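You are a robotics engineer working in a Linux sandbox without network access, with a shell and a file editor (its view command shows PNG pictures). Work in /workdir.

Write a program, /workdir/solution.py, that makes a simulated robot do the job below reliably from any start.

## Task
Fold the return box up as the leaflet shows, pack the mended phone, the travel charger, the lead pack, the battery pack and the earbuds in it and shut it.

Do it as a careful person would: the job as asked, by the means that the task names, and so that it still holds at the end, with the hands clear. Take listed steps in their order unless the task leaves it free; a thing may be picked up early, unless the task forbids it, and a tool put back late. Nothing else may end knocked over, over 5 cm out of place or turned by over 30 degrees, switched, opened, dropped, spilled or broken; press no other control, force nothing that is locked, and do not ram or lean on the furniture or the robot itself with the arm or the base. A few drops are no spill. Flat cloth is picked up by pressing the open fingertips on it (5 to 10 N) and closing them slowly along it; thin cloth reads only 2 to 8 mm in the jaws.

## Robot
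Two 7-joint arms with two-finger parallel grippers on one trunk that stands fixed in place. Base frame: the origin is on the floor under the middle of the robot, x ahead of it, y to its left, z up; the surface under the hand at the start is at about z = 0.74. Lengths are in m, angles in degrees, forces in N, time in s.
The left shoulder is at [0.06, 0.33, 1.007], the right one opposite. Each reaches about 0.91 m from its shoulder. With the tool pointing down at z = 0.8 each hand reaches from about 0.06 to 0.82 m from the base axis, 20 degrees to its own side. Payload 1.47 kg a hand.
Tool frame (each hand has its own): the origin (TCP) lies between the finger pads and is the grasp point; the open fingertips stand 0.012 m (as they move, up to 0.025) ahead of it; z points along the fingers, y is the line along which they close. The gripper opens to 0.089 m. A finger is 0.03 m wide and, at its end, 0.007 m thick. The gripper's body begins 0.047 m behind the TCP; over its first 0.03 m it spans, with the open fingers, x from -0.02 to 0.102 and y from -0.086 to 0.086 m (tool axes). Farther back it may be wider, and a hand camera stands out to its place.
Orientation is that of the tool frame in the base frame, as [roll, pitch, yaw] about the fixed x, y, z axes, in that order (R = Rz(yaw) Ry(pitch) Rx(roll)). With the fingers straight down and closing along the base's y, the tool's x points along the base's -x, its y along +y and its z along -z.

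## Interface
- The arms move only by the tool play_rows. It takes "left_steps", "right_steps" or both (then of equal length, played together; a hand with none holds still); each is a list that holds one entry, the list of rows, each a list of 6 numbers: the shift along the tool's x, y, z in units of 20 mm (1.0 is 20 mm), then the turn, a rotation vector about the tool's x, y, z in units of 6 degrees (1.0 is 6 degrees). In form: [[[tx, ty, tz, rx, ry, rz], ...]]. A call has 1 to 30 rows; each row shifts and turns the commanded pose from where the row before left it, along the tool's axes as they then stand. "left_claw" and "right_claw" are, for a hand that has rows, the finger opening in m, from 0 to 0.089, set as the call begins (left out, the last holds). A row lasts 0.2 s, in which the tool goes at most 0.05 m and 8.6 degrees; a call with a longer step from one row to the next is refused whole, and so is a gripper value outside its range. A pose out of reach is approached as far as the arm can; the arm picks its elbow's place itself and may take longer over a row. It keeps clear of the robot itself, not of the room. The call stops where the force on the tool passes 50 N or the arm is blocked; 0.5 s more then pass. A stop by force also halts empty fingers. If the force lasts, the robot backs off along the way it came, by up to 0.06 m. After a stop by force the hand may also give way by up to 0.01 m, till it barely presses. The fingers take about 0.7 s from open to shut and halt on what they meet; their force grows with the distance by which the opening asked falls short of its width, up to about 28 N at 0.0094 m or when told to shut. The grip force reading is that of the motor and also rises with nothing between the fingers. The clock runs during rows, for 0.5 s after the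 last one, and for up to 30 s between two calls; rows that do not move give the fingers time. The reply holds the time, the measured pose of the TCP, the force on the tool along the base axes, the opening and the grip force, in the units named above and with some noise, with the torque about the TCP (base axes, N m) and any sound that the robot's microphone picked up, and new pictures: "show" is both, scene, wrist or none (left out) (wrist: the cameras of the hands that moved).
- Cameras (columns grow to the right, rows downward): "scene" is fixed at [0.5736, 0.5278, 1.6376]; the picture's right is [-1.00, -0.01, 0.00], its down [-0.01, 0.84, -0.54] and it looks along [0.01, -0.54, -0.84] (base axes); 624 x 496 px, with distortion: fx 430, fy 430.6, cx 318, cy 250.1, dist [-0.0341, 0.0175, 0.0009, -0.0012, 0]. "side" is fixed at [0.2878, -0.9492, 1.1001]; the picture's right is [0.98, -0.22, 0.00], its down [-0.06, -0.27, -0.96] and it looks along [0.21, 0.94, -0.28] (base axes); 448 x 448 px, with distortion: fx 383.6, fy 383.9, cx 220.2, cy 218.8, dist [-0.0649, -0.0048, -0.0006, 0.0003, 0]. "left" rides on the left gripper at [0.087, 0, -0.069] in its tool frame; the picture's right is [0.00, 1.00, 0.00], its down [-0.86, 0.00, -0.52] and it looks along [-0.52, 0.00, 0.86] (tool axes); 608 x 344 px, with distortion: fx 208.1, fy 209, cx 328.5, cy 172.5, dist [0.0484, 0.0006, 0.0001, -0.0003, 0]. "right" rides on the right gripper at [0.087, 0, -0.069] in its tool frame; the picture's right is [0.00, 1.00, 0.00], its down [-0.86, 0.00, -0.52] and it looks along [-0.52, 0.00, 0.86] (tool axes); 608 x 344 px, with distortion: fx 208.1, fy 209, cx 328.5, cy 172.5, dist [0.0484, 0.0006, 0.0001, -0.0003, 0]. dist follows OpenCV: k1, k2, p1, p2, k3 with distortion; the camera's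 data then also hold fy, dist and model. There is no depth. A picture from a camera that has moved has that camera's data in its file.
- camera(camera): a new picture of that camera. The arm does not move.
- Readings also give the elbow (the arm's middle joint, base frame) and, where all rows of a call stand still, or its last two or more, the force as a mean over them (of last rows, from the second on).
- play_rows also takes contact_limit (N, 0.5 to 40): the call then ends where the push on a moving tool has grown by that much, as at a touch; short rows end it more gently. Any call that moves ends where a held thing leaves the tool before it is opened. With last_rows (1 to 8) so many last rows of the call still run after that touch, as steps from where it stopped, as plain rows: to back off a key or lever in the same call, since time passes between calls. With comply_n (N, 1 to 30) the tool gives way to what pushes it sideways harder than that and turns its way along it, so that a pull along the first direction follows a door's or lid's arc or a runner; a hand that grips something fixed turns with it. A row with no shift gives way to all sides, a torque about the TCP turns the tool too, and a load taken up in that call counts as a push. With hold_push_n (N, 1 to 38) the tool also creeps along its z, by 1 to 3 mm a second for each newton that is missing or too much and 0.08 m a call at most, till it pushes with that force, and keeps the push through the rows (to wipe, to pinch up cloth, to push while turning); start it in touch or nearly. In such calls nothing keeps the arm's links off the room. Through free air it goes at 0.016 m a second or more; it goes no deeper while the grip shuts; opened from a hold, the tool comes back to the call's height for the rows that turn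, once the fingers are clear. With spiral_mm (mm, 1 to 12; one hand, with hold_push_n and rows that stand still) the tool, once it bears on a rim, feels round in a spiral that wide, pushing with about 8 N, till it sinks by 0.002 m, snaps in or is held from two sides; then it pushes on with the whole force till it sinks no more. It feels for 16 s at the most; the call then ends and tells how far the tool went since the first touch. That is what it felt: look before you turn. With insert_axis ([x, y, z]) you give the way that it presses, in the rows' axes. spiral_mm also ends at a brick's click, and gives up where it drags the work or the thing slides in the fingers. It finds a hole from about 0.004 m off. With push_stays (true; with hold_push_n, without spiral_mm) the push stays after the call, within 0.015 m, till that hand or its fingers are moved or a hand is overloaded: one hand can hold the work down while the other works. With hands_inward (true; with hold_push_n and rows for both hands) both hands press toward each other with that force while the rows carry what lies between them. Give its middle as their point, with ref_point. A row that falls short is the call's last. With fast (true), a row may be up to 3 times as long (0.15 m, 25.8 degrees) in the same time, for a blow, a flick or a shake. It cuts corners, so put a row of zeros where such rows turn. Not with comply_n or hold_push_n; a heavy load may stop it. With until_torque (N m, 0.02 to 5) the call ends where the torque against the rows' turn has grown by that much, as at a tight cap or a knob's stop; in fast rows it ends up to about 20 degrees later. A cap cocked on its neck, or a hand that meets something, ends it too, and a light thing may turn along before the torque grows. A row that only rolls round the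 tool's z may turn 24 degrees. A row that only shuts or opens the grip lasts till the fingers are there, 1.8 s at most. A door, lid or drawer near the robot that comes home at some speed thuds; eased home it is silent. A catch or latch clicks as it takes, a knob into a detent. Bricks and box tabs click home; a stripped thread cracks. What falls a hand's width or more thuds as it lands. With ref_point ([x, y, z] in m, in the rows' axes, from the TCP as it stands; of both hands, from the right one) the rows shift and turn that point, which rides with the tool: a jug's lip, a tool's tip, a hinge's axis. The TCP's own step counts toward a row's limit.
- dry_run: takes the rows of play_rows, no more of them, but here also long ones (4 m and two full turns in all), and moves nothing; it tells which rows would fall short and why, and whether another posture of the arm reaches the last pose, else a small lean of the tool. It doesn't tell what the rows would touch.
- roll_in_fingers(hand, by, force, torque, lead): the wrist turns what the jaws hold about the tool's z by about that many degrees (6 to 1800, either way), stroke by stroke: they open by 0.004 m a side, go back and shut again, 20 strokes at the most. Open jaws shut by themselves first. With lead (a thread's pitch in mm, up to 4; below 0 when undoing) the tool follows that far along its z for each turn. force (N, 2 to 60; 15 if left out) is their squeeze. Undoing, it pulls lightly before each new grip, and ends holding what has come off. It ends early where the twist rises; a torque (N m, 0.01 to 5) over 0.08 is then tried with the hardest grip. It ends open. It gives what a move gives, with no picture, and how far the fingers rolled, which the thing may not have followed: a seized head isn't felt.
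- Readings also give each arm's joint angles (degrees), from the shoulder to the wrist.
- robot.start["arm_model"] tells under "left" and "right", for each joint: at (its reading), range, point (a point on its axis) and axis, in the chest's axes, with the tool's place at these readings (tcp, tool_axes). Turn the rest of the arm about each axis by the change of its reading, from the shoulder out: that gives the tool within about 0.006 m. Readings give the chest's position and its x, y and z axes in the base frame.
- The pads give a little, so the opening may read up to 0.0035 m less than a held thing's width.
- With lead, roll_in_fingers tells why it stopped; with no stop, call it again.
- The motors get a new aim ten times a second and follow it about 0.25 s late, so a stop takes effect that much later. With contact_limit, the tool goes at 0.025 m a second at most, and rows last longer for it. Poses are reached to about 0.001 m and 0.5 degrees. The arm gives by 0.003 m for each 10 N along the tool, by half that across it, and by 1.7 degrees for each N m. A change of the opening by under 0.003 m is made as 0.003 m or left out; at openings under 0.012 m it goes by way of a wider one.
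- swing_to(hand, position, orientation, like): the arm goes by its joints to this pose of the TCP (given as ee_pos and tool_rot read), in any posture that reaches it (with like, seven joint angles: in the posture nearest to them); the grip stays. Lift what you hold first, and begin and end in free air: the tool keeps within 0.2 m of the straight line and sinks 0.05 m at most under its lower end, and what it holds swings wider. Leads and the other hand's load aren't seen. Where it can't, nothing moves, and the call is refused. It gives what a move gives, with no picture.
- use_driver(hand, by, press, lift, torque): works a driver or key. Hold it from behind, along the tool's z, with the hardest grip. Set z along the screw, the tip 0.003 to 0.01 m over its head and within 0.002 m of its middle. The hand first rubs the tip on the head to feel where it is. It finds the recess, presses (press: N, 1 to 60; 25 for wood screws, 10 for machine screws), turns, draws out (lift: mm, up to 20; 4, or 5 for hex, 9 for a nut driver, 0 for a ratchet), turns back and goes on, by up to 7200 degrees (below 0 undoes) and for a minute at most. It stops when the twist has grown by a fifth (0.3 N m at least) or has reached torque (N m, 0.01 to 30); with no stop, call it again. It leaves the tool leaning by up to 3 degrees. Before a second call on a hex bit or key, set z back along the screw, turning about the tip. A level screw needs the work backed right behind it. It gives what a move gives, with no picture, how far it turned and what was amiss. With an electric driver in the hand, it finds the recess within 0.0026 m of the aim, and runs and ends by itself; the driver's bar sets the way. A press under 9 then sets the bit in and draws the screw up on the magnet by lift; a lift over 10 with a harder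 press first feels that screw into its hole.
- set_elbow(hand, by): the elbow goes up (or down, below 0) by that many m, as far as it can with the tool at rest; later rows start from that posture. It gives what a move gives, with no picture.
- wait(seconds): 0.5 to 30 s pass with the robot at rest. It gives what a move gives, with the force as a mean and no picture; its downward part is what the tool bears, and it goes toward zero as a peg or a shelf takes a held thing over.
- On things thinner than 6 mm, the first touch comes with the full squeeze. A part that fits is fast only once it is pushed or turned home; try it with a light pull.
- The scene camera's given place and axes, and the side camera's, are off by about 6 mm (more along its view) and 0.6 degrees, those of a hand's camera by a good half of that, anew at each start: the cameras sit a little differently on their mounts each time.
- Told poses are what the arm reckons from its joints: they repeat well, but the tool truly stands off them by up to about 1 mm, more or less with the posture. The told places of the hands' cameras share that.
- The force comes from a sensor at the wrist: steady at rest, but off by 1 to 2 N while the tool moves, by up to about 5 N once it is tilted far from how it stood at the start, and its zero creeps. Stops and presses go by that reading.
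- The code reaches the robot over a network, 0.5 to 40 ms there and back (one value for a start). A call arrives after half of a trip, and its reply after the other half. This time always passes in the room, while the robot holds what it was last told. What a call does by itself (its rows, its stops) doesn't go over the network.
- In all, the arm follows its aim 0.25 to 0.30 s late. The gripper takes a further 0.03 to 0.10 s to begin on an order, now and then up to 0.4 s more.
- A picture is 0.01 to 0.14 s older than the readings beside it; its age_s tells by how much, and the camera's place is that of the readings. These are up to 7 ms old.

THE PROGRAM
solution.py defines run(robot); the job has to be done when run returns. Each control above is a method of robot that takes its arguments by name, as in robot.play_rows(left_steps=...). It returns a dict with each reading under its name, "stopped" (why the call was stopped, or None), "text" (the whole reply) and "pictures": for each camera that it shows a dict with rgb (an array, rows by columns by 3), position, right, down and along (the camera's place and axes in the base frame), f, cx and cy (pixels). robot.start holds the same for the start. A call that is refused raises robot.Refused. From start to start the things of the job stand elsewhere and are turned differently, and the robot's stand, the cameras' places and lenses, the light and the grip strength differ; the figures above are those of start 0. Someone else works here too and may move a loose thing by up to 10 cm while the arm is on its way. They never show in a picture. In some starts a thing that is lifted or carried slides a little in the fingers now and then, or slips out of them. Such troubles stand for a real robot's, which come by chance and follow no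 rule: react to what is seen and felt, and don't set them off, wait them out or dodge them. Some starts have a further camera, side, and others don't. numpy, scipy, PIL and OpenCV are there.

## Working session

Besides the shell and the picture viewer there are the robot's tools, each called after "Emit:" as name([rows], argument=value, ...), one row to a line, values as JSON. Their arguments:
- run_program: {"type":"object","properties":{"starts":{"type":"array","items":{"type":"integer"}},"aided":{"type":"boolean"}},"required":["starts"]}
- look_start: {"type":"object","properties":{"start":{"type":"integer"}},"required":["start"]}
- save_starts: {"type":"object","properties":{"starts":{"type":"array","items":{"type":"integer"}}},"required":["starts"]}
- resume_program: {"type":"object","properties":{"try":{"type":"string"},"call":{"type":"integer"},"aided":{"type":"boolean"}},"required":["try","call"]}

Start 0 reads:
clock: 0.0
left_ee_pos: [0.4225, 0.1885, 1.0687]
left_tool_rot: [180.0, 0.0, 180.0]
left_force: [0.0, 0.0, 0.0]
left_wrist_torque: [0.0, 0.0, 0.0]
left_width: 0.0888
left_grasp_force: 0.0
left_joint angles: [38.6, -18.1, -14.6, 118.0, -4.5, 79.6, -154.5]
left_elbow: [0.0349, 0.3669, 1.3011]
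right_ee_pos: [0.4271, -0.1779, 1.0809]
right_tool_rot: [179.8, -0.2, -180.0]
right_force: [0.0, 0.0, 0.0]
right_wrist_torque: [0.0, 0.0, 0.0]
right_width: 0.0888
right_grasp_force: 0.2
right_joint angles: [83.3, -26.3, -48.1, 113.7, -19.0, 84.9, -139.9]
right_elbow: [0.0873, -0.4319, 1.285]
chest position: [-0.0, 0.0002, 1.007]
chest axes: [[1.0, 0.0, 0.0], [0.0, 1.0, 0.0], [0.0, 0.0, 1.0]]
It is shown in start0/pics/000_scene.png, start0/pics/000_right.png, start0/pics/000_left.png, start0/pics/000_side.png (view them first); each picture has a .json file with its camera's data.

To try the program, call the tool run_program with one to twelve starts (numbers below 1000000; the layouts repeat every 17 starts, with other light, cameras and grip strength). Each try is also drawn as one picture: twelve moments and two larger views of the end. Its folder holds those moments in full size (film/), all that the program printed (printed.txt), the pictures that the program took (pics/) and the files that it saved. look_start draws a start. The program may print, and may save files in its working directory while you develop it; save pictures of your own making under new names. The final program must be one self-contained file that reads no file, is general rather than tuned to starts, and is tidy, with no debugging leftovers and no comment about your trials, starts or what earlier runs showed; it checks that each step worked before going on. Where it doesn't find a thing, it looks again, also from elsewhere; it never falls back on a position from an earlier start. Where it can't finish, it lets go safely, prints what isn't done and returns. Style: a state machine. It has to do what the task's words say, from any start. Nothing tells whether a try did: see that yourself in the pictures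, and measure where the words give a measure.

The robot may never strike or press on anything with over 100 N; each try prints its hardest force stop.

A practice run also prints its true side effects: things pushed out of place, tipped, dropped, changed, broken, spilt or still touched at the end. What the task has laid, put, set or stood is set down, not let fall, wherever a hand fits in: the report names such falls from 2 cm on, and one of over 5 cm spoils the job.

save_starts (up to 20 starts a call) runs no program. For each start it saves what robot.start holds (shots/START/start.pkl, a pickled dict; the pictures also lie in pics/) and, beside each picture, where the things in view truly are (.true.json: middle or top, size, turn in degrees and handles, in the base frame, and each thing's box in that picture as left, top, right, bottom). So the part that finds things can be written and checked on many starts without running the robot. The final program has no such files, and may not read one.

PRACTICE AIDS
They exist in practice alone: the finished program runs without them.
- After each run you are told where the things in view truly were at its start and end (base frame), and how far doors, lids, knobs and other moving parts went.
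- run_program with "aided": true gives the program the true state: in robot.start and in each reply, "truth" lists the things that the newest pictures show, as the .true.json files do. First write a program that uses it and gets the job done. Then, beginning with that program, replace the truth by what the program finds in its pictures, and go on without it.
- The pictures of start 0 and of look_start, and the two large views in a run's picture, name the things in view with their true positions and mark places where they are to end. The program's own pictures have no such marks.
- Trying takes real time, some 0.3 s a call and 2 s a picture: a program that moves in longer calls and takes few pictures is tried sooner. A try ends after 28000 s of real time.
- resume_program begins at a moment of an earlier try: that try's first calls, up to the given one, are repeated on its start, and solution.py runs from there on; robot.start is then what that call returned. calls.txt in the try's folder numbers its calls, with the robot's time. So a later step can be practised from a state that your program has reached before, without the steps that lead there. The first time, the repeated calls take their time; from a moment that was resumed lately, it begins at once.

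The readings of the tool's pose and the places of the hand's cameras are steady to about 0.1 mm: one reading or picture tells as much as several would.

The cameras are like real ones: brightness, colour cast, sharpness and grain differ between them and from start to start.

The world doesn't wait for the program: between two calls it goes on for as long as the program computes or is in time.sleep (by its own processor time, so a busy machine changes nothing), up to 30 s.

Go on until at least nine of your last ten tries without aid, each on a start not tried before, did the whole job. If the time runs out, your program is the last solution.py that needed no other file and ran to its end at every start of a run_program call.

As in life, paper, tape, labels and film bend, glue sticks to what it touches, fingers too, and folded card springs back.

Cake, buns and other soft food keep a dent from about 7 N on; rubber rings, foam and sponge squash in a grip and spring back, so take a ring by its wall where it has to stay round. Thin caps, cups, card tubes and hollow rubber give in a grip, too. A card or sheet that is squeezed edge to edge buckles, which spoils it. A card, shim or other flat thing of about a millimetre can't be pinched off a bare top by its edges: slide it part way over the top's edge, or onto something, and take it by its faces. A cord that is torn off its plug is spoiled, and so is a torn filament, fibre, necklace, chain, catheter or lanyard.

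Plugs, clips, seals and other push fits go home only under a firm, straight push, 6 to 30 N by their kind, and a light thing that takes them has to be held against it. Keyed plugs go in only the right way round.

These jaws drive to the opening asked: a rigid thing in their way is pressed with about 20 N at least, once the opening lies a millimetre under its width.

```bash
cd /workdir; ls -laR . | head -50; cat start0/pics/*.json; nproc; free -g; python3 -c "import cv2, scipy, numpy; print(cv2.__version__, scipy.__version__, numpy.__version__)"; pip list 2>/dev/null
```

```text
.:
total 16
drwxr-xr-x  4 agent agent 4096 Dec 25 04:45 .
drwxr-xr-x 22 root  root  4096 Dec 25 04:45 ..
drwxr-xr-x  2 agent agent 4096 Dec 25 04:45 pics
drwxr-xr-x  3 agent agent 4096 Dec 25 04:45 start0

./pics:
total 8
drwxr-xr-x 2 agent agent 4096 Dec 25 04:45 .
drwxr-xr-x 4 agent agent 4096 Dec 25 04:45 ..

./start0:
total 12
drwxr-xr-x 3 agent agent 4096 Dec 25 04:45 .
drwxr-xr-x 4 agent agent 4096 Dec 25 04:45 ..
drwxr-xr-x 2 agent agent 4096 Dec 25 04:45 pics

./start0/pics:
total 1336
drwxr-xr-x 2 agent agent   4096 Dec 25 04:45 .
drwxr-xr-x 3 agent agent   4096 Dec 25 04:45 ..
-rw-r--r-- 1 agent agent    273 Jan  1  1970 000_left.json
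-rw-r--r-- 1 agent agent 344393 Jan  1  1970 000_left.png
-rw-r--r-- 1 agent agent    271 Jan  1  1970 000_right.json
-rw-r--r-- 1 agent agent 311576 Jan  1  1970 000_right.png
-rw-r--r-- 1 agent agent    278 Jan  1  1970 000_scene.json
-rw-r--r-- 1 agent agent 394575 Jan  1  1970 000_scene.png
-rw-r--r-- 1 agent agent    278 Jan  1  1970 000_side.json
-rw-r--r-- 1 agent agent 278590 Jan  1  1970 000_side.png
{"position": [0.3363, 0.1883, 1.1377], "right": [0.0006, 1.0, 0.0018], "down": [0.8562, -0.0014, 0.5167], "along": [0.5167, 0.0013, -0.8562], "f": 208.1, "cx": 328.5, "cy": 172.5, "fy": 209.0, "dist": [0.0484, 0.0006, 0.0001, -0.0003, 0], "model": "radial", "age_s": 0.031}{"position": [0.3412, -0.1776, 1.1509], "right": [0.0013, 1.0, 0.0056], "down": [0.8578, -0.004, 0.514], "along": [0.514, 0.0042, -0.8578], "f": 208.1, "cx": 328.5, "cy": 172.5, "fy": 209.0, "dist": [0.0484, 0.0006, 0.0001, -0.0003, 0], "model": "radial", "age_s": 0.037}{"position": [0.5736, 0.5278, 1.6376], "right": [-0.9999, -0.0113, 0.0], "down": [-0.0095, 0.8392, -0.5438], "along": [0.0061, -0.5437, -0.8392], "f": 430.0, "cx": 318.0, "cy": 250.1, "fy": 430.6, "dist": [-0.0341, 0.0175, 0.0009, -0.0012, 0], "model": "radial", "age_s": 0.043}{"position": [0.2878, -0.9492, 1.1001], "right": [0.9751, -0.222, 0.0], "down": [-0.0619, -0.2718, -0.9604], "along": [0.2132, 0.9364, -0.2788], "f": 383.6, "cx": 220.2, "cy": 218.8, "fy": 383.9, "dist": [-0.0649, -0.0048, -0.0006, 0.0003, 0], "model": "radial", "age_s": 0.016}2
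               total        used        free      shared  buff/cache   available
Mem:               3           0           3           0           0           3
Swap:              0           0           0
4.12.0 1.16.1 2.3.5
```

View /workdir/start0/pics/000_scene.png

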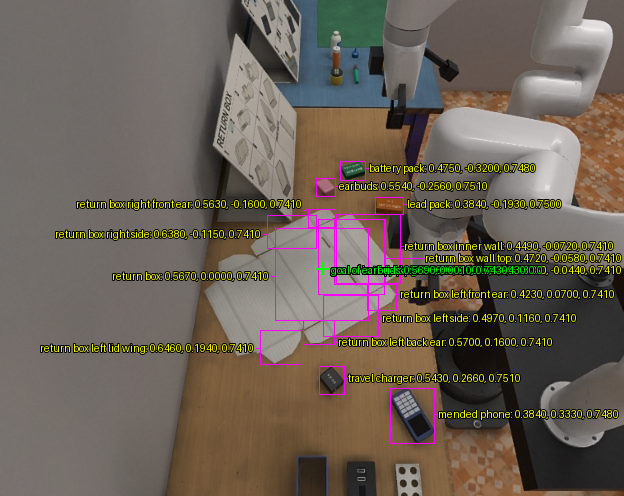

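View /workdir/start0/pics/000_right.png

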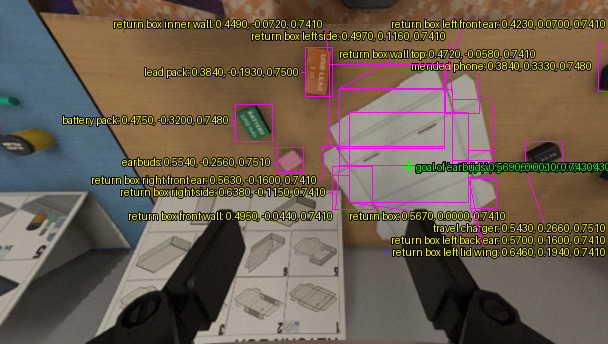

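View /workdir/start0/pics/000_left.png

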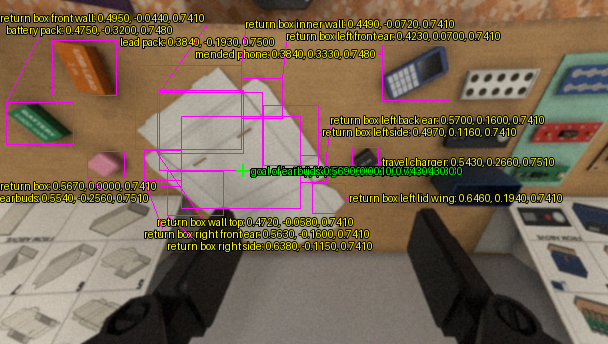

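View /workdir/start0/pics/000_side.png

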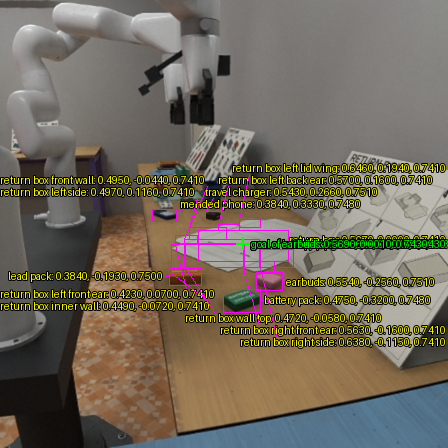

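Emit:
save_starts(starts=[0,1,2,3,4,5,6,7,8,9,10,11,12,13,14,15,16])

```text
shots/0: start.pkl, pics/000_scene.true.json, pics/000_right.true.json, pics/000_left.true.json, pics/000_side.true.json
shots/1: start.pkl, pics/000_scene.true.json, pics/000_right.true.json, pics/000_left.true.json, pics/000_side.true.json
shots/2: start.pkl, pics/000_scene.true.json, pics/000_right.true.json, pics/000_left.true.json, pics/000_side.true.json
shots/3: start.pkl, pics/000_scene.true.json, pics/000_right.true.json, pics/000_left.true.json, pics/000_side.true.json
shots/4: start.pkl, pics/000_scene.true.json, pics/000_right.true.json, pics/000_left.true.json, pics/000_side.true.json
shots/5: start.pkl, pics/000_scene.true.json, pics/000_right.true.json, pics/000_left.true.json, pics/000_side.true.json
shots/6: start.pkl, pics/000_scene.true.json, pics/000_right.true.json, pics/000_left.true.json, pics/000_side.true.json
shots/7: start.pkl, pics/000_scene.true.json, pics/000_right.true.json, pics/000_left.true.json, pics/000_side.true.json
shots/8: start.pkl, pics/000_scene.true.json, pics/000_right.true.json, pics/000_left.true.json, pics/000_side.true.json
shots/9: start.pkl, pics/000_scene.true.json, pics/000_right.true.json, pics/000_left.true.json, pics/000_side.true.json
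shots/10: start.pkl, pics/000_scene.true.json, pics/000_right.true.json, pics/000_left.true.json, pics/000_side.true.json
shots/11: start.pkl, pics/000_scene.true.json, pics/000_right.true.json, pics/000_left.true.json, pics/000_side.true.json
shots/12: start.pkl, pics/000_scene.true.json, pics/000_right.true.json, pics/000_left.true.json, pics/000_side.true.json
shots/13: start.pkl, pics/000_scene.true.json, pics/000_right.true.json, pics/000_left.true.json, pics/000_side.true.json
shots/14: start.pkl, pics/000_scene.true.json, pics/000_right.true.json, pics/000_left.true.json, pics/000_side.true.json
shots/15: start.pkl, pics/000_scene.true.json, pics/000_right.true.json, pics/000_left.true.json, pics/000_side.true.json
shots/16: start.pkl, pics/000_scene.true.json, pics/000_right.true.json, pics/000_left.true.json, pics/000_side.true.json
```

```bash
cd /workdir; ls -la shots/0 shots/0/pics; cat shots/0/pics/000_scene.true.json; echo; python3 -c "
import pickle
d=pickle.load(open('shots/0/start.pkl','rb'))
for k,v in d.items():
    if k=='pictures':
        for c,p in v.items(): print(c,{a:(b if a!='rgb' else b.shape) for a,b in p.items()})
    else: print(k,repr(v))
"
```

```text
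shots/0:
total 2740
drwxr-xr-x  3 agent agent    4096 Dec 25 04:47 .
drwxr-xr-x 19 agent agent    4096 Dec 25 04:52 ..
drwxr-xr-x  2 agent agent    4096 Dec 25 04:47 pics
-rw-r--r--  1 agent agent 2790976 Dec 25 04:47 start.pkl

shots/0/pics:
total 1276
drwxr-xr-x 2 agent agent   4096 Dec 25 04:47 .
drwxr-xr-x 3 agent agent   4096 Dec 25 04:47 ..
-rw-r--r-- 1 agent agent    273 Jan  1  1970 000_left.json
-rw-r--r-- 1 agent agent 331518 Jan  1  1970 000_left.png
-rw-r--r-- 1 agent agent   3255 Jan  1  1970 000_left.true.json
-rw-r--r-- 1 agent agent    271 Jan  1  1970 000_right.json
-rw-r--r-- 1 agent agent 290395 Jan  1  1970 000_right.png
-rw-r--r-- 1 agent agent   3258 Jan  1  1970 000_right.true.json
-rw-r--r-- 1 agent agent    278 Jan  1  1970 000_scene.json
-rw-r--r-- 1 agent agent 380119 Jan  1  1970 000_scene.png
-rw-r--r-- 1 agent agent   3267 Jan  1  1970 000_scene.true.json
-rw-r--r-- 1 agent agent    278 Jan  1  1970 000_side.json
-rw-r--r-- 1 agent agent 260350 Jan  1  1970 000_side.png
-rw-r--r-- 1 agent agent   3267 Jan  1  1970 000_side.true.json
{"time_s": 0.0, "things": [{"name": "return box", "centre": [0.567, 0.0, 0.741], "size": [0.223, 0.123, 0.003], "yaw": -59.0, "tilt": 0, "foot_top_z": [0.74, 0.743], "box": [275, 228, 368, 320]}, {"name": "mended phone", "centre": [0.384, 0.333, 0.748], "size": [0.044, 0.098, 0.016], "yaw": 27.0, "tilt": 0, "foot_top_z": [0.74, 0.756], "box": [390, 388, 434, 443]}, {"name": "return box inside", "top": [0.569, 0.001, 0.743], "size": [0.196, 0.086], "yaw": -59.0}, {"name": "travel charger", "centre": [0.543, 0.266, 0.751], "size": [0.042, 0.036, 0.023], "yaw": -50.0, "tilt": 0, "foot_top_z": [0.74, 0.763], "box": [319, 366, 344, 394]}, {"name": "lead pack", "centre": [0.384, -0.193, 0.75], "size": [0.068, 0.038, 0.02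], "yaw": -8.0, "tilt": 0, "foot_top_z": [0.74, 0.76], "box": [375, 197, 403, 214]}, {"name": "battery pack", "centre": [0.475, -0.32, 0.748], "size": [0.058, 0.04, 0.017], "yaw": 21.0, "tilt": 0, "foot_top_z": [0.74, 0.757], "box": [340, 161, 365, 180]}, {"name": "earbuds", "centre": [0.554, -0.256, 0.751], "size": [0.048, 0.038, 0.022], "yaw": -55.0, "tilt": 0, "foot_top_z": [0.74, 0.762], "box": [316, 178, 335, 196]}, {"name": "return box left side", "centre": [0.497, 0.116, 0.741], "moves": "turns", "axis": [0.85, 0.52, 0.0], "pivot": [0.509, 0.096, 0.741], "now": 0.0, "shut_open": [90.0, 0.0], "box": [323, 295, 378, 336]}, {"name": "return box left front ear", "centre": [0.423, 0.07, 0.741], "handles": [[0.408, 0.05, 0.741]], "moves": "turns", "axis": [-0.52, 0.85, 0.0], "pivot": [0.447, 0.086, 0.741], "now": -0.0, "shut_open": [90.0, 0.0], "box": [367, 284, 396, 310]}, {"name": "return box inner wall", "centre": [0.449, -0.072, 0.741], "handles": [[0.436, -0.08, 0.741]], "moves": "turns", "axis": [-0.52, 0.85, 0.0], "pivot": [0.469, -0.06, 0.741], "now": -0.0, "shut_open": [90.0, 0.0], "box": [336, 214, 400, 283]}, {"name": "return box left back ear", "centre": [0.57, 0.16, 0.741], "handles": [[0.592, 0.162, 0.741]], "moves": "turns", "axis": [0.52, -0.85, 0.0], "pivot": [0.547, 0.147, 0.741], "now": 0.0, "shut_open": [90.0, 0.0], "box": [303, 320, 334, 344]}, {"name": "return box wall top", "centre": [0.472, -0.058, 0.741], "moves": "turns", "axis": [-0.52, 0.85, 0.0], "pivot": [0.475, -0.056, 0.741], "now": -0.0, "shut_open": [90.0, 0.0], "box": [334, 219, 385, 284]}, {"name": "return box right front ear", "centre": [0.563, -0.16, 0.741], "handles": [[0.541, -0.169, 0.741]], "moves": "turns", "axis": [-0.52, 0.85, 0.0], "pivot": [0.588, -0.146, 0.741], "now": -0.0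, "shut_open": [90.0, 0.0], "box": [308, 209, 335, 227]}, {"name": "return box front wall", "centre": [0.495, -0.044, 0.741], "moves": "turns", "axis": [-0.52, 0.85, 0.0], "pivot": [0.515, -0.032, 0.741], "now": -0.0, "shut_open": [90.0, 0.0], "box": [318, 219, 384, 294]}, {"name": "return box left lid wing", "centre": [0.646, 0.194, 0.741], "handles": [[0.649, 0.211, 0.741]], "moves": "turns", "axis": [0.85, 0.52, 0.0], "pivot": [0.653, 0.178, 0.741], "now": 0.0, "shut_open": [90.0, 0.0], "box": [260, 330, 301, 364]}, {"name": "return box right side", "centre": [0.638, -0.115, 0.741], "moves": "turns", "axis": [-0.85, -0.52, 0.0], "pivot": [0.625, -0.095, 0.741], "now": 0.0, "shut_open": [90.0, 0.0], "box": [267, 215, 316, 248]}]}
stopped None
text 'clock: 0.0\nleft_ee_pos: [0.4225, 0.1885, 1.0687]\nleft_tool_rot: [180.0, 0.0, 180.0]\nleft_force: [0.0, 0.0, 0.0]\nleft_wrist_torque: [0.0, 0.0, 0.0]\nleft_width: 0.0888\nleft_grasp_force: 0.0\nleft_joint angles: [38.6, -18.1, -14.6, 118.0, -4.5, 79.6, -154.5]\nleft_elbow: [0.0349, 0.3669, 1.3011]\nright_ee_pos: [0.4271, -0.1779, 1.0809]\nright_tool_rot: [179.8, -0.2, -180.0]\nright_force: [0.0, 0.0, 0.0]\nright_wrist_torque: [0.0, 0.0, 0.0]\nright_width: 0.0888\nright_grasp_force: 0.2\nright_joint angles: [83.3, -26.3, -48.1, 113.7, -19.0, 84.9, -139.9]\nright_elbow: [0.0873, -0.4319, 1.285]\nchest position: [-0.0, 0.0002, 1.007]\nchest axes: [[1.0, 0.0, 0.0], [0.0, 1.0, 0.0], [0.0, 0.0, 1.0]]'
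clock 0.0
left_ee_pos [0.4225, 0.1885, 1.0687]
left_tool_rot [180.0, 0.0, 180.0]
left_force [0.0, 0.0, 0.0]
left_wrist_torque [0.0, 0.0, 0.0]
left_width 0.0888
left_grasp_force 0.0
left_joint angles [38.6, -18.1, -14.6, 118.0, -4.5, 79.6, -154.5]
left_elbow [0.0349, 0.3669, 1.3011]
right_ee_pos [0.4271, -0.1779, 1.0809]
right_tool_rot [179.8, -0.2, -180.0]
right_force [0.0, 0.0, 0.0]
right_wrist_torque [0.0, 0.0, 0.0]
right_width 0.0888
right_grasp_force 0.2
right_joint angles [83.3, -26.3, -48.1, 113.7, -19.0, 84.9, -139.9]
right_elbow [0.0873, -0.4319, 1.285]
chest position [-0.0, 0.0002, 1.007]
chest axes [[1.0, 0.0, 0.0], [0.0, 1.0, 0.0], [0.0, 0.0, 1.0]]
scene {'position': array([0.5736, 0.5278, 1.6376]), 'right': array([-0.9999, -0.0113,  0.    ]), 'down': array([-0.0095,  0.8392, -0.5438]), 'along': array([ 0.0061, -0.5437, -0.8392]), 'f': 430.0, 'cx': 318.0, 'cy': 250.1, 'fy': 430.6, 'dist': array([-0.0341,  0.0175,  0.0009, -0.0012,  0.    ]), 'model': 'radial', 'age_s': 0.043, 'rgb': (496, 624, 3)}
right {'position': array([ 0.3412, -0.1776,  1.1509]), 'right': array([0.0013, 1.    , 0.0056]), 'down': array([ 0.8578, -0.004 ,  0.514 ]), 'along': array([ 0.514 ,  0.0042, -0.8578]), 'f': 208.1, 'cx': 328.5, 'cy': 172.5, 'fy': 209.0, 'dist': array([ 0.0484,  0.0006,  0.0001, -0.0003,  0.    ]), 'model': 'radial', 'age_s': 0.037, 'rgb': (344, 608, 3)}
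left {'position': array([0.3363, 0.1883, 1.1377]), 'right': array([6.0e-04, 1.0e+00, 1.8e-03]), 'down': array([ 0.8562, -0.0014,  0.5167]), 'along': array([ 0.5167,  0.0013, -0.8562]), 'f': 208.1, 'cx': 328.5, 'cy': 172.5, 'fy': 209.0, 'dist': array([ 0.0484,  0.0006,  0.0001, -0.0003,  0.    ]), 'model': 'radial', 'age_s': 0.031, 'rgb': (344, 608, 3)}
side {'position': array([ 0.2878, -0.9492,  1.1001]), 'right': array([ 0.9751, -0.222 ,  0.    ]), 'down': array([-0.0619, -0.2718, -0.9604]), 'along': array([ 0.2132,  0.9364, -0.2788]), 'f': 383.6, 'cx': 220.2, 'cy': 218.8, 'fy': 383.9, 'dist': array([-0.0649, -0.0048, -0.0006,  0.0003,  0.    ]), 'model': 'radial', 'age_s': 0.016, 'rgb': (448, 448, 3)}
arm_model {'left': {'at': [38.59, -18.1, -14.57, 117.97, -4.52, 79.64, -154.46], 'range': [[-175.0, 175.0], [-116.0, 118.0], [-175.0, 175.0], [-3.0, 181.0], [-175.0, 175.0], [-95.0, 178.0], [-175.0, 175.0]], 'point': [[0.06, 0.33, 0.0], [0.06, 0.33, 0.0], [-0.0112, 0.3868, 0.2785], [0.0348, 0.367, 0.2943], [0.354, 0.2213, 0.3086], [0.354, 0.2213, 0.3086], [0.4226, 0.1885, 0.2116]], 'axis': [[0.0, 0.0, -1.0], [0.6237, 0.7817, 0.0], [0.2429, -0.1938, -0.9505], [0.4168, 0.9056, -0.0782], [-0.8876, 0.424, 0.1801], [0.431, 0.9024, -0.0006], [0.0004, 0.0004, 1.0]], 'slides': [False, False, False, False, False, False, False], 'tcp': [0.4225, 0.1885, 0.0618], 'tool_axes': [[-1.0, -0.0003, 0.0004], [-0.0003, 1.0, -0.0004], [-0.0004, -0.0004, -1.0]]}, 'right': {'at': [83.26, -26.28, -48.06, 113.66, -19.02, 84.92, -139.87], 'range': [[-175.0, 175.0], [-116.0, 118.0], [-175.0, 175.0], [-3.0, 181.0], [-175.0, 175.0], [-95.0, 178.0], [-175.0, 175.0]], 'point': [[0.06, -0.33, 0.0], [0.06, -0.33, 0.0], [0.0448, -0.4589, 0.2627], [0.0873, -0.4322, 0.2782], [0.3697, -0.2279, 0.3207], [0.3697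, -0.2279, 0.3207], [0.4275, -0.1786, 0.2237]], 'axis': [[0.0, 0.0, 1.0], [-0.9931, 0.1173, 0.0], [-0.0519, -0.4398, 0.8966], [-0.5855, 0.7408, 0.3294], [0.7619, 0.6416, -0.0888], [-0.6438, 0.7652, 0.0051], [-0.0035, 0.0038, -1.0]], 'slides': [False, False, False, False, False, False, False], 'tcp': [0.427, -0.178, 0.0739], 'tool_axes': [[-1.0, 0.0009, 0.0035], [0.0009, 1.0, 0.0038], [-0.0035, 0.0038, -1.0]]}}
```

```bash
cd /workdir; mkdir -p v; cat > mont.py <<'E'
import sys, cv2, numpy as np
def mont(files, out, cols=3, scale=1.0):
    ims=[cv2.imread(f) if isinstance(f,str) else f for f in files]
    ims=[cv2.resize(i,None,fx=scale,fy=scale,interpolation=cv2.INTER_CUBIC if scale>1 else cv2.INTER_AREA) for i in ims]
    h=max(i.shape[0] for i in ims); w=max(i.shape[1] for i in ims)
    rows=(len(ims)+cols-1)//cols
    M=np.zeros((rows*h,cols*w,3),np.uint8)
    for k,i in enumerate(ims):
        M[k//cols*h:k//cols*h+i.shape[0],k%cols*w:k%cols*w+i.shape[1]]=i
        lab=files[k] if isinstance(files[k],str) else str(k)
        cv2.putText(M,lab[-26:],(k%cols*w+3,k//cols*h+12),0,0.4,(0,255,255),1)
    cv2.imwrite(out,M)
if __name__=='__main__':
    mont(sys.argv[4:],sys.argv[1],int(sys.argv[2]),float(sys.argv[3]))
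E
python3 mont.py v/a.png 3 1 shots/{0,1,2,3,4,5}/pics/000_scene.png
python3 - <<'E'
import json,pickle
for s in range(17):
    d=json.load(open(f'shots/{s}/pics/000_scene.true.json'))
    st=pickle.load(open(f'shots/{s}/start.pkl','rb'))
    print(s, list(st['pictures']), st['chest position'], st['left_ee_pos'], st['right_ee_pos'])
    for t in d['things']:
        if 'size' in t: print('   ',t['name'],t.get('centre',t.get('top')),t['size'],t['yaw'])
E
```

```text
0 ['scene', 'right', 'left', 'side'] [-0.0, 0.0002, 1.007] [0.4225, 0.1885, 1.0687] [0.4271, -0.1779, 1.0809]
    return box [0.567, 0.0, 0.741] [0.223, 0.123, 0.003] -59.0
    mended phone [0.384, 0.333, 0.748] [0.044, 0.098, 0.016] 27.0
    return box inside [0.569, 0.001, 0.743] [0.196, 0.086] -59.0
    travel charger [0.543, 0.266, 0.751] [0.042, 0.036, 0.023] -50.0
    lead pack [0.384, -0.193, 0.75] [0.068, 0.038, 0.02] -8.0
    battery pack [0.475, -0.32, 0.748] [0.058, 0.04, 0.017] 21.0
    earbuds [0.554, -0.256, 0.751] [0.048, 0.038, 0.022] -55.0
1 ['scene', 'right', 'left', 'side'] [0.0, 0.0001, 1.0068] [0.5126, 0.0075, 1.0346] [0.4447, -0.3351, 1.0083]
    return box [0.47, -0.106, 0.741] [0.223, 0.123, 0.003] -88.0
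    mended phone [0.393, 0.131, 0.748] [0.044, 0.098, 0.016] 157.0
    return box inside [0.472, -0.106, 0.743] [0.196, 0.086] -88.0
    travel charger [0.648, 0.107, 0.751] [0.042, 0.036, 0.023] -15.0
    lead pack [0.411, -0.424, 0.75] [0.068, 0.038, 0.02] -148.0
    battery pack [0.552, -0.388, 0.748] [0.058, 0.04, 0.017] 17.0
    earbuds [0.472, -0.337, 0.751] [0.048, 0.038, 0.022] 130.0
2 ['scene', 'right', 'left', 'side'] [0.0, 0.0002, 1.0071] [0.5032, 0.101, 1.0457] [0.4375, -0.2481, 1.0281]
    return box [0.544, -0.044, 0.741] [0.223, 0.123, 0.003] -68.0
    mended phone [0.603, 0.241, 0.748] [0.044, 0.098, 0.016] 157.0
    return box inside [0.545, -0.043, 0.743] [0.196, 0.086] -68.0
    travel charger [0.502, 0.198, 0.751] [0.042, 0.036, 0.023] 107.0
    lead pack [0.441, -0.316, 0.75] [0.068, 0.038, 0.02] -10.0
    battery pack [0.563, -0.303, 0.748] [0.058, 0.04, 0.017] -67.0
    earbuds [0.633, -0.231, 0.751] [0.048, 0.038, 0.022] -83.0
3 ['scene', 'right', 'left', 'side'] [-0.0001, -0.0001, 1.007] [0.4483, 0.1156, 1.0454] [0.4175, -0.1979, 1.0561]
    return box [0.49, 0.008, 0.741] [0.223, 0.123, 0.003] -93.0
    mended phone [0.486, 0.217, 0.748] [0.044, 0.098, 0.016] 61.0
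    return box inside [0.491, 0.008, 0.743] [0.196, 0.086] -93.0
    travel charger [0.617, 0.27, 0.751] [0.042, 0.036, 0.023] -141.0
    lead pack [0.46, -0.296, 0.75] [0.068, 0.038, 0.02] -52.0
    battery pack [0.602, -0.211, 0.748] [0.058, 0.04, 0.017] 92.0
    earbuds [0.601, -0.31, 0.751] [0.048, 0.038, 0.022] -92.0
4 ['scene', 'right', 'left', 'side'] [-0.0002, 0.0002, 1.0071] [0.431, 0.1683, 1.0138] [0.4287, -0.1734, 1.0337]
    return box [0.527, -0.004, 0.741] [0.223, 0.123, 0.003] -100.0
    mended phone [0.358, 0.249, 0.748] [0.044, 0.098, 0.016] -172.0
    return box inside [0.529, -0.004, 0.743] [0.196, 0.086] -100.0
    travel charger [0.483, 0.274, 0.751] [0.042, 0.036, 0.023] 145.0
    lead pack [0.342, -0.242, 0.75] [0.068, 0.038, 0.02] 78.0
    battery pack [0.353, -0.144, 0.748] [0.058, 0.04, 0.017] -74.0
    earbuds [0.473, -0.319, 0.751] [0.048, 0.038, 0.022] 159.0
5 ['scene', 'right', 'left', 'side'] [-0.0, -0.0001, 1.007] [0.4347, 0.1582, 1.028] [0.4313, -0.1681, 1.0487]
    return box [0.533, 0.039, 0.741] [0.223, 0.123, 0.003] -98.0
    mended phone [0.56, 0.284, 0.748] [0.044, 0.098, 0.016] -178.0
    return box inside [0.534, 0.038, 0.743] [0.196, 0.086] -98.0
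    travel charger [0.813, 0.24, 0.751] [0.042, 0.036, 0.023] 29.0
    lead pack [0.488, -0.175, 0.75] [0.068, 0.038, 0.02] -106.0
    battery pack [0.517, -0.275, 0.748] [0.058, 0.04, 0.017] 12.0
    earbuds [0.615, -0.278, 0.751] [0.048, 0.038, 0.022] -72.0
6 ['scene', 'right', 'left', 'side'] [0.0001, 0.0002, 1.0069] [0.4442, 0.1298, 1.0083] [0.4003, -0.2317, 1.0601]
    return box [0.506, -0.004, 0.741] [0.223, 0.123, 0.003] -81.0
    mended phone [0.641, 0.231, 0.748] [0.044, 0.098, 0.016] 93.0
    return box inside [0.508, -0.004, 0.743] [0.196, 0.086] -81.0
    travel charger [0.473, 0.28, 0.751] [0.042, 0.036, 0.023] -98.0
    lead pack [0.447, -0.226, 0.75] [0.068, 0.038, 0.02] 107.0
    battery pack [0.618, -0.249, 0.748] [0.058, 0.04, 0.017] -139.0
    earbuds [0.469, -0.313, 0.751] [0.048, 0.038, 0.022] -166.0
7 ['scene', 'right', 'left', 'side'] [-0.0001, 0.0001, 1.007] [0.5824, 0.2711, 0.9728] [0.4182, -0.1976, 1.041]
    return box [0.498, 0.029, 0.741] [0.223, 0.123, 0.003] -71.0
    mended phone [0.498, 0.342, 0.748] [0.044, 0.098, 0.016] -1.0
    return box inside [0.499, 0.03, 0.743] [0.196, 0.086] -71.0
    travel charger [0.575, 0.285, 0.751] [0.042, 0.036, 0.023] -83.0
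    lead pack [0.411, -0.248, 0.75] [0.068, 0.038, 0.02] 18.0
    battery pack [0.499, -0.206, 0.748] [0.058, 0.04, 0.017] 160.0
    earbuds [0.599, -0.152, 0.751] [0.048, 0.038, 0.022] -2.0
    power bank sleeve [0.58, 0.525, 0.781] [0.114, 0.051, 0.082] -90.0
8 ['scene', 'right', 'left', 'side'] [0.0001, -0.0001, 1.0071] [0.4025, 0.2283, 1.0496] [0.383, -0.0831, 1.081]
    return box [0.393, 0.117, 0.741] [0.223, 0.123, 0.003] -79.0
    mended phone [0.594, 0.314, 0.748] [0.044, 0.098, 0.016] -158.0
    return box inside [0.395, 0.117, 0.743] [0.196, 0.086] -79.0
    travel charger [0.453, 0.411, 0.751] [0.042, 0.036, 0.023] -110.0
    lead pack [0.419, -0.117, 0.75] [0.068, 0.038, 0.02] 152.0
    battery pack [0.408, -0.297, 0.748] [0.058, 0.04, 0.017] 31.0
    earbuds [0.468, -0.188, 0.751] [0.048, 0.038, 0.022] -9.0
9 ['scene', 'right', 'left', 'side'] [-0.0, -0.0001, 1.0069] [0.4477, 0.1152, 0.9981] [0.4187, -0.1965, 1.0159]
    return box [0.444, -0.004, 0.741] [0.223, 0.123, 0.003] -65.0
    mended phone [0.42, 0.29, 0.748] [0.044, 0.098, 0.016] -161.0
    return box inside [0.446, -0.003, 0.743] [0.196, 0.086] -65.0
    travel charger [0.582, 0.245, 0.751] [0.042, 0.036, 0.023] -179.0
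    lead pack [0.342, -0.342, 0.75] [0.068, 0.038, 0.02] -113.0
    battery pack [0.36, -0.237, 0.748] [0.058, 0.04, 0.017] -23.0
    earbuds [0.48, -0.288, 0.751] [0.048, 0.038, 0.022] 113.0
10 ['scene', 'right', 'left', 'side'] [-0.0002, 0.0002, 1.0069] [0.4601, 0.0526, 0.9755] [0.4814, -0.4581, 1.0713]
    return box [0.524, -0.111, 0.741] [0.223, 0.123, 0.003] -79.0
    mended phone [0.479, 0.127, 0.748] [0.044, 0.098, 0.016] -146.0
    return box inside [0.525, -0.111, 0.743] [0.196, 0.086] -79.0
    travel charger [0.721, 0.127, 0.751] [0.042, 0.036, 0.023] -79.0
    lead pack [0.512, -0.464, 0.75] [0.068, 0.038, 0.02] 29.0
    battery pack [0.442, -0.372, 0.748] [0.058, 0.04, 0.017] -126.0
    earbuds [0.521, -0.355, 0.751] [0.048, 0.038, 0.022] 168.0
    return box leaflet [0.699, -0.488, 0.873] [0.42, 0.193, 0.265] -80.0
11 ['scene', 'right', 'left', 'side'] [-0.0, -0.0, 1.0072] [0.3804, 0.0929, 1.0813] [0.3859, -0.2552, 1.0741]
    return box [0.382, 0.005, 0.741] [0.223, 0.123, 0.003] -69.0
    mended phone [0.39, 0.286, 0.748] [0.044, 0.098, 0.016] 107.0
    return box inside [0.383, 0.006, 0.743] [0.196, 0.086] -69.0
    travel charger [0.274, 0.201, 0.751] [0.042, 0.036, 0.023] -164.0
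    lead pack [0.33, -0.325, 0.75] [0.068, 0.038, 0.02] -154.0
    battery pack [0.458, -0.26, 0.748] [0.058, 0.04, 0.017] -18.0
    earbuds [0.264, -0.198, 0.751] [0.048, 0.038, 0.022] 10.0
    return box leaflet [0.615, -0.365, 0.873] [0.42, 0.193, 0.265] -92.0
12 ['scene', 'right', 'left', 'side'] [-0.0001, 0.0001, 1.007] [0.3832, 0.0808, 1.0735] [0.3892, -0.2506, 1.0819]
    return box [0.5, -0.079, 0.741] [0.223, 0.123, 0.003] -66.0
    mended phone [0.346, 0.232, 0.748] [0.044, 0.098, 0.016] -146.0
    return box inside [0.501, -0.078, 0.743] [0.196, 0.086] -66.0
    travel charger [0.477, 0.174, 0.751] [0.042, 0.036, 0.023] -47.0
    lead pack [0.396, -0.298, 0.75] [0.068, 0.038, 0.02] -71.0
    battery pack [0.503, -0.305, 0.748] [0.058, 0.04, 0.017] -90.0
    earbuds [0.517, -0.407, 0.751] [0.048, 0.038, 0.022] 116.0
13 ['scene', 'right', 'left', 'side'] [-0.0, 0.0001, 1.007] [0.4348, 0.1584, 0.9988] [0.4063, -0.2214, 1.0528]
    return box [0.431, 0.002, 0.741] [0.223, 0.123, 0.003] -101.0
    mended phone [0.443, 0.259, 0.748] [0.044, 0.098, 0.016] 40.0
    return box inside [0.432, 0.002, 0.743] [0.196, 0.086] -101.0
    travel charger [0.646, 0.231, 0.751] [0.042, 0.036, 0.023] 168.0
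    lead pack [0.543, -0.28, 0.75] [0.068, 0.038, 0.02] -176.0
    battery pack [0.404, -0.321, 0.748] [0.058, 0.04, 0.017] -42.0
    earbuds [0.478, -0.21, 0.751] [0.048, 0.038, 0.022] -35.0
14 ['scene', 'right', 'left', 'side'] [0.0002, 0.0001, 1.007] [0.4521, 0.0973, 1.0355] [0.4715, -0.2513, 1.0218]
    return box [0.473, -0.032, 0.741] [0.223, 0.123, 0.003] -57.0
    mended phone [0.35, 0.234, 0.748] [0.044, 0.098, 0.016] 178.0
    return box inside [0.475, -0.031, 0.743] [0.196, 0.086] -57.0
    travel charger [0.424, 0.195, 0.751] [0.042, 0.036, 0.023] 39.0
    lead pack [0.348, -0.247, 0.75] [0.068, 0.038, 0.02] -68.0
    battery pack [0.441, -0.399, 0.748] [0.058, 0.04, 0.017] 143.0
    earbuds [0.474, -0.264, 0.751] [0.048, 0.038, 0.022] 84.0
    return box leaflet [0.661, -0.4, 0.873] [0.42, 0.193, 0.265] -94.0
15 ['scene', 'right', 'left', 'side'] [-0.0002, -0.0001, 1.0068] [0.4213, 0.1911, 1.057] [0.5002, -0.259, 1.0161]
    return box [0.513, 0.022, 0.741] [0.223, 0.123, 0.003] -104.0
    mended phone [0.46, 0.274, 0.748] [0.044, 0.098, 0.016] 76.0
    return box inside [0.515, 0.021, 0.743] [0.196, 0.086] -104.0
    travel charger [0.59, 0.218, 0.751] [0.042, 0.036, 0.023] 82.0
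    lead pack [0.48, -0.278, 0.75] [0.068, 0.038, 0.02] -96.0
    battery pack [0.609, -0.32, 0.748] [0.058, 0.04, 0.017] -118.0
    earbuds [0.558, -0.21, 0.751] [0.048, 0.038, 0.022] 178.0
16 ['scene', 'right', 'left', 'side'] [-0.0, -0.0001, 1.0069] [0.4401, 0.1435, 1.049] [0.4045, -0.2247, 1.0576]
    return box [0.528, -0.033, 0.741] [0.223, 0.123, 0.003] -101.0
    mended phone [0.442, 0.215, 0.748] [0.044, 0.098, 0.016] -63.0
    return box inside [0.53, -0.034, 0.743] [0.196, 0.086] -101.0
    travel charger [0.588, 0.227, 0.751] [0.042, 0.036, 0.023] -91.0
    lead pack [0.438, -0.404, 0.75] [0.068, 0.038, 0.02] -4.0
    battery pack [0.392, -0.317, 0.748] [0.058, 0.04, 0.017] 5.0
    earbuds [0.534, -0.307, 0.751] [0.048, 0.038, 0.022] -161.0
```

View /workdir/v/a.png

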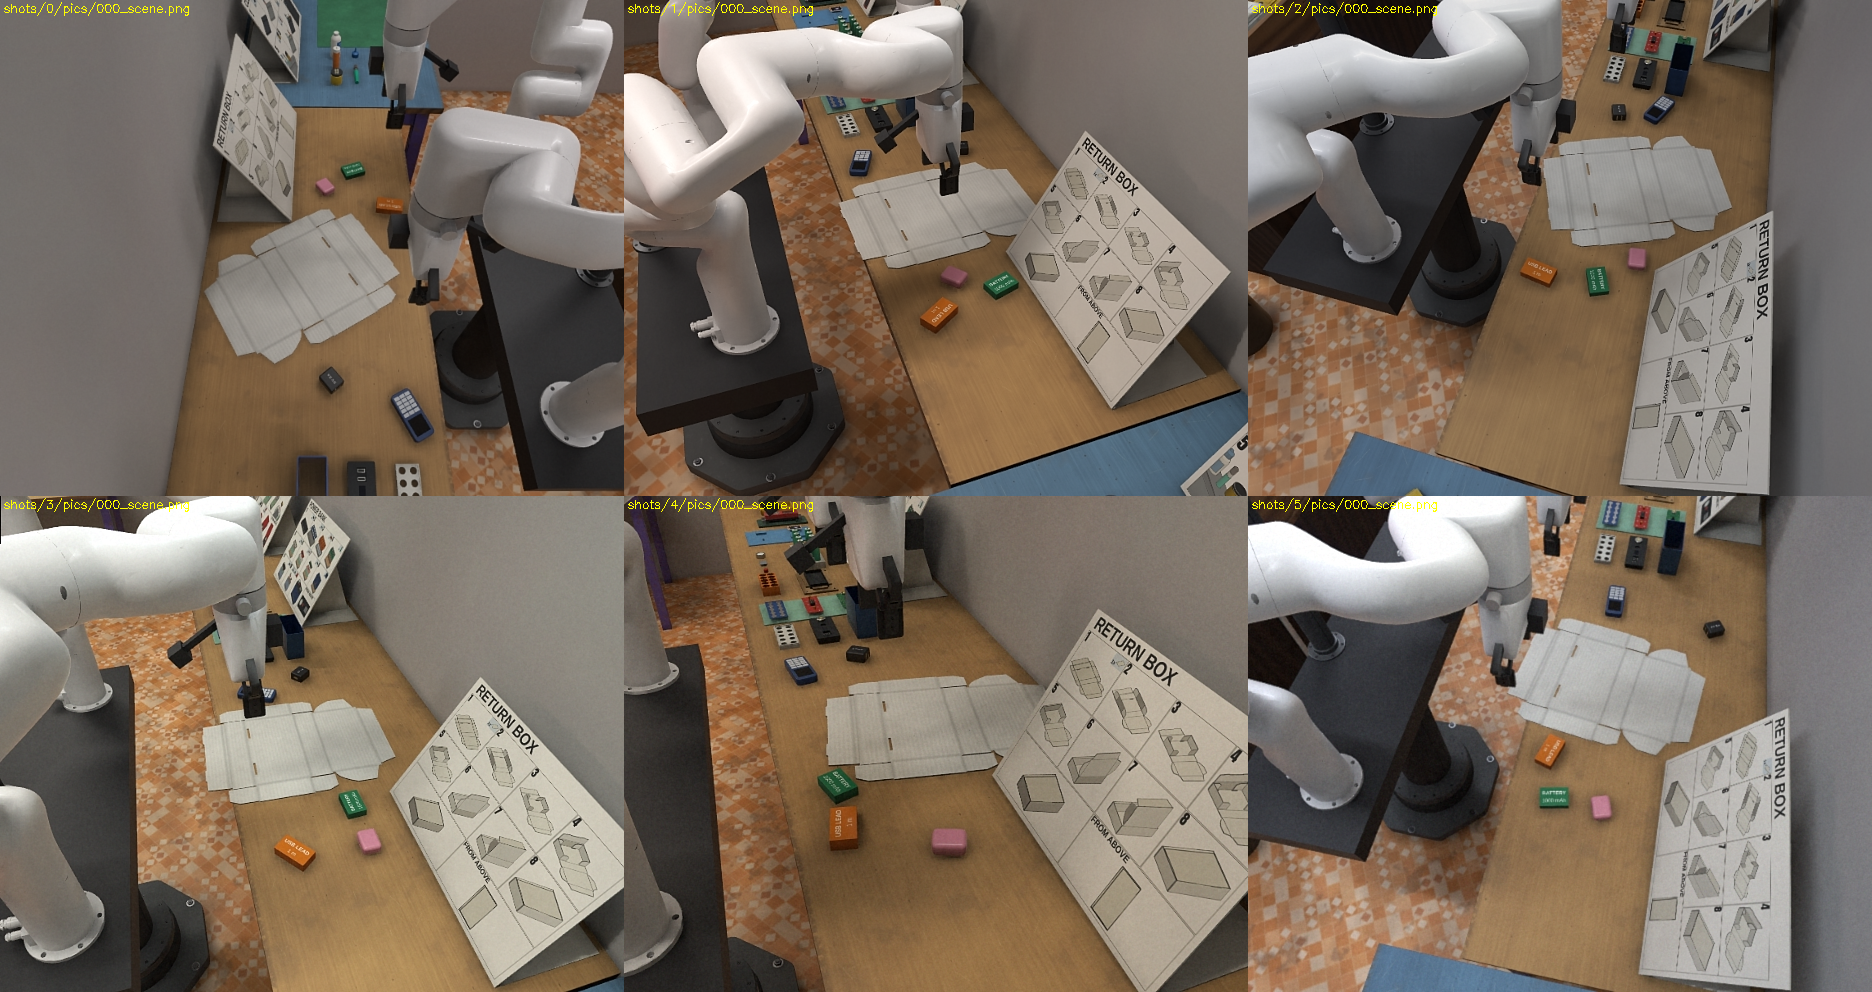

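```bash
cd /workdir; python3 mont.py v/a.png 4 0.8 shots/{6,7,8,9,10,11,12,13,14,15,16}/pics/000_scene.png
python3 - <<'E'
import cv2
i=cv2.imread('shots/4/pics/000_scene.png')[100:496,350:624]
j=cv2.imread('shots/1/pics/000_scene.png')[110:420,370:624]
from mont import mont
mont([i,j],'v/b.png',2,3.2)
E
```

```text
(no output)
```

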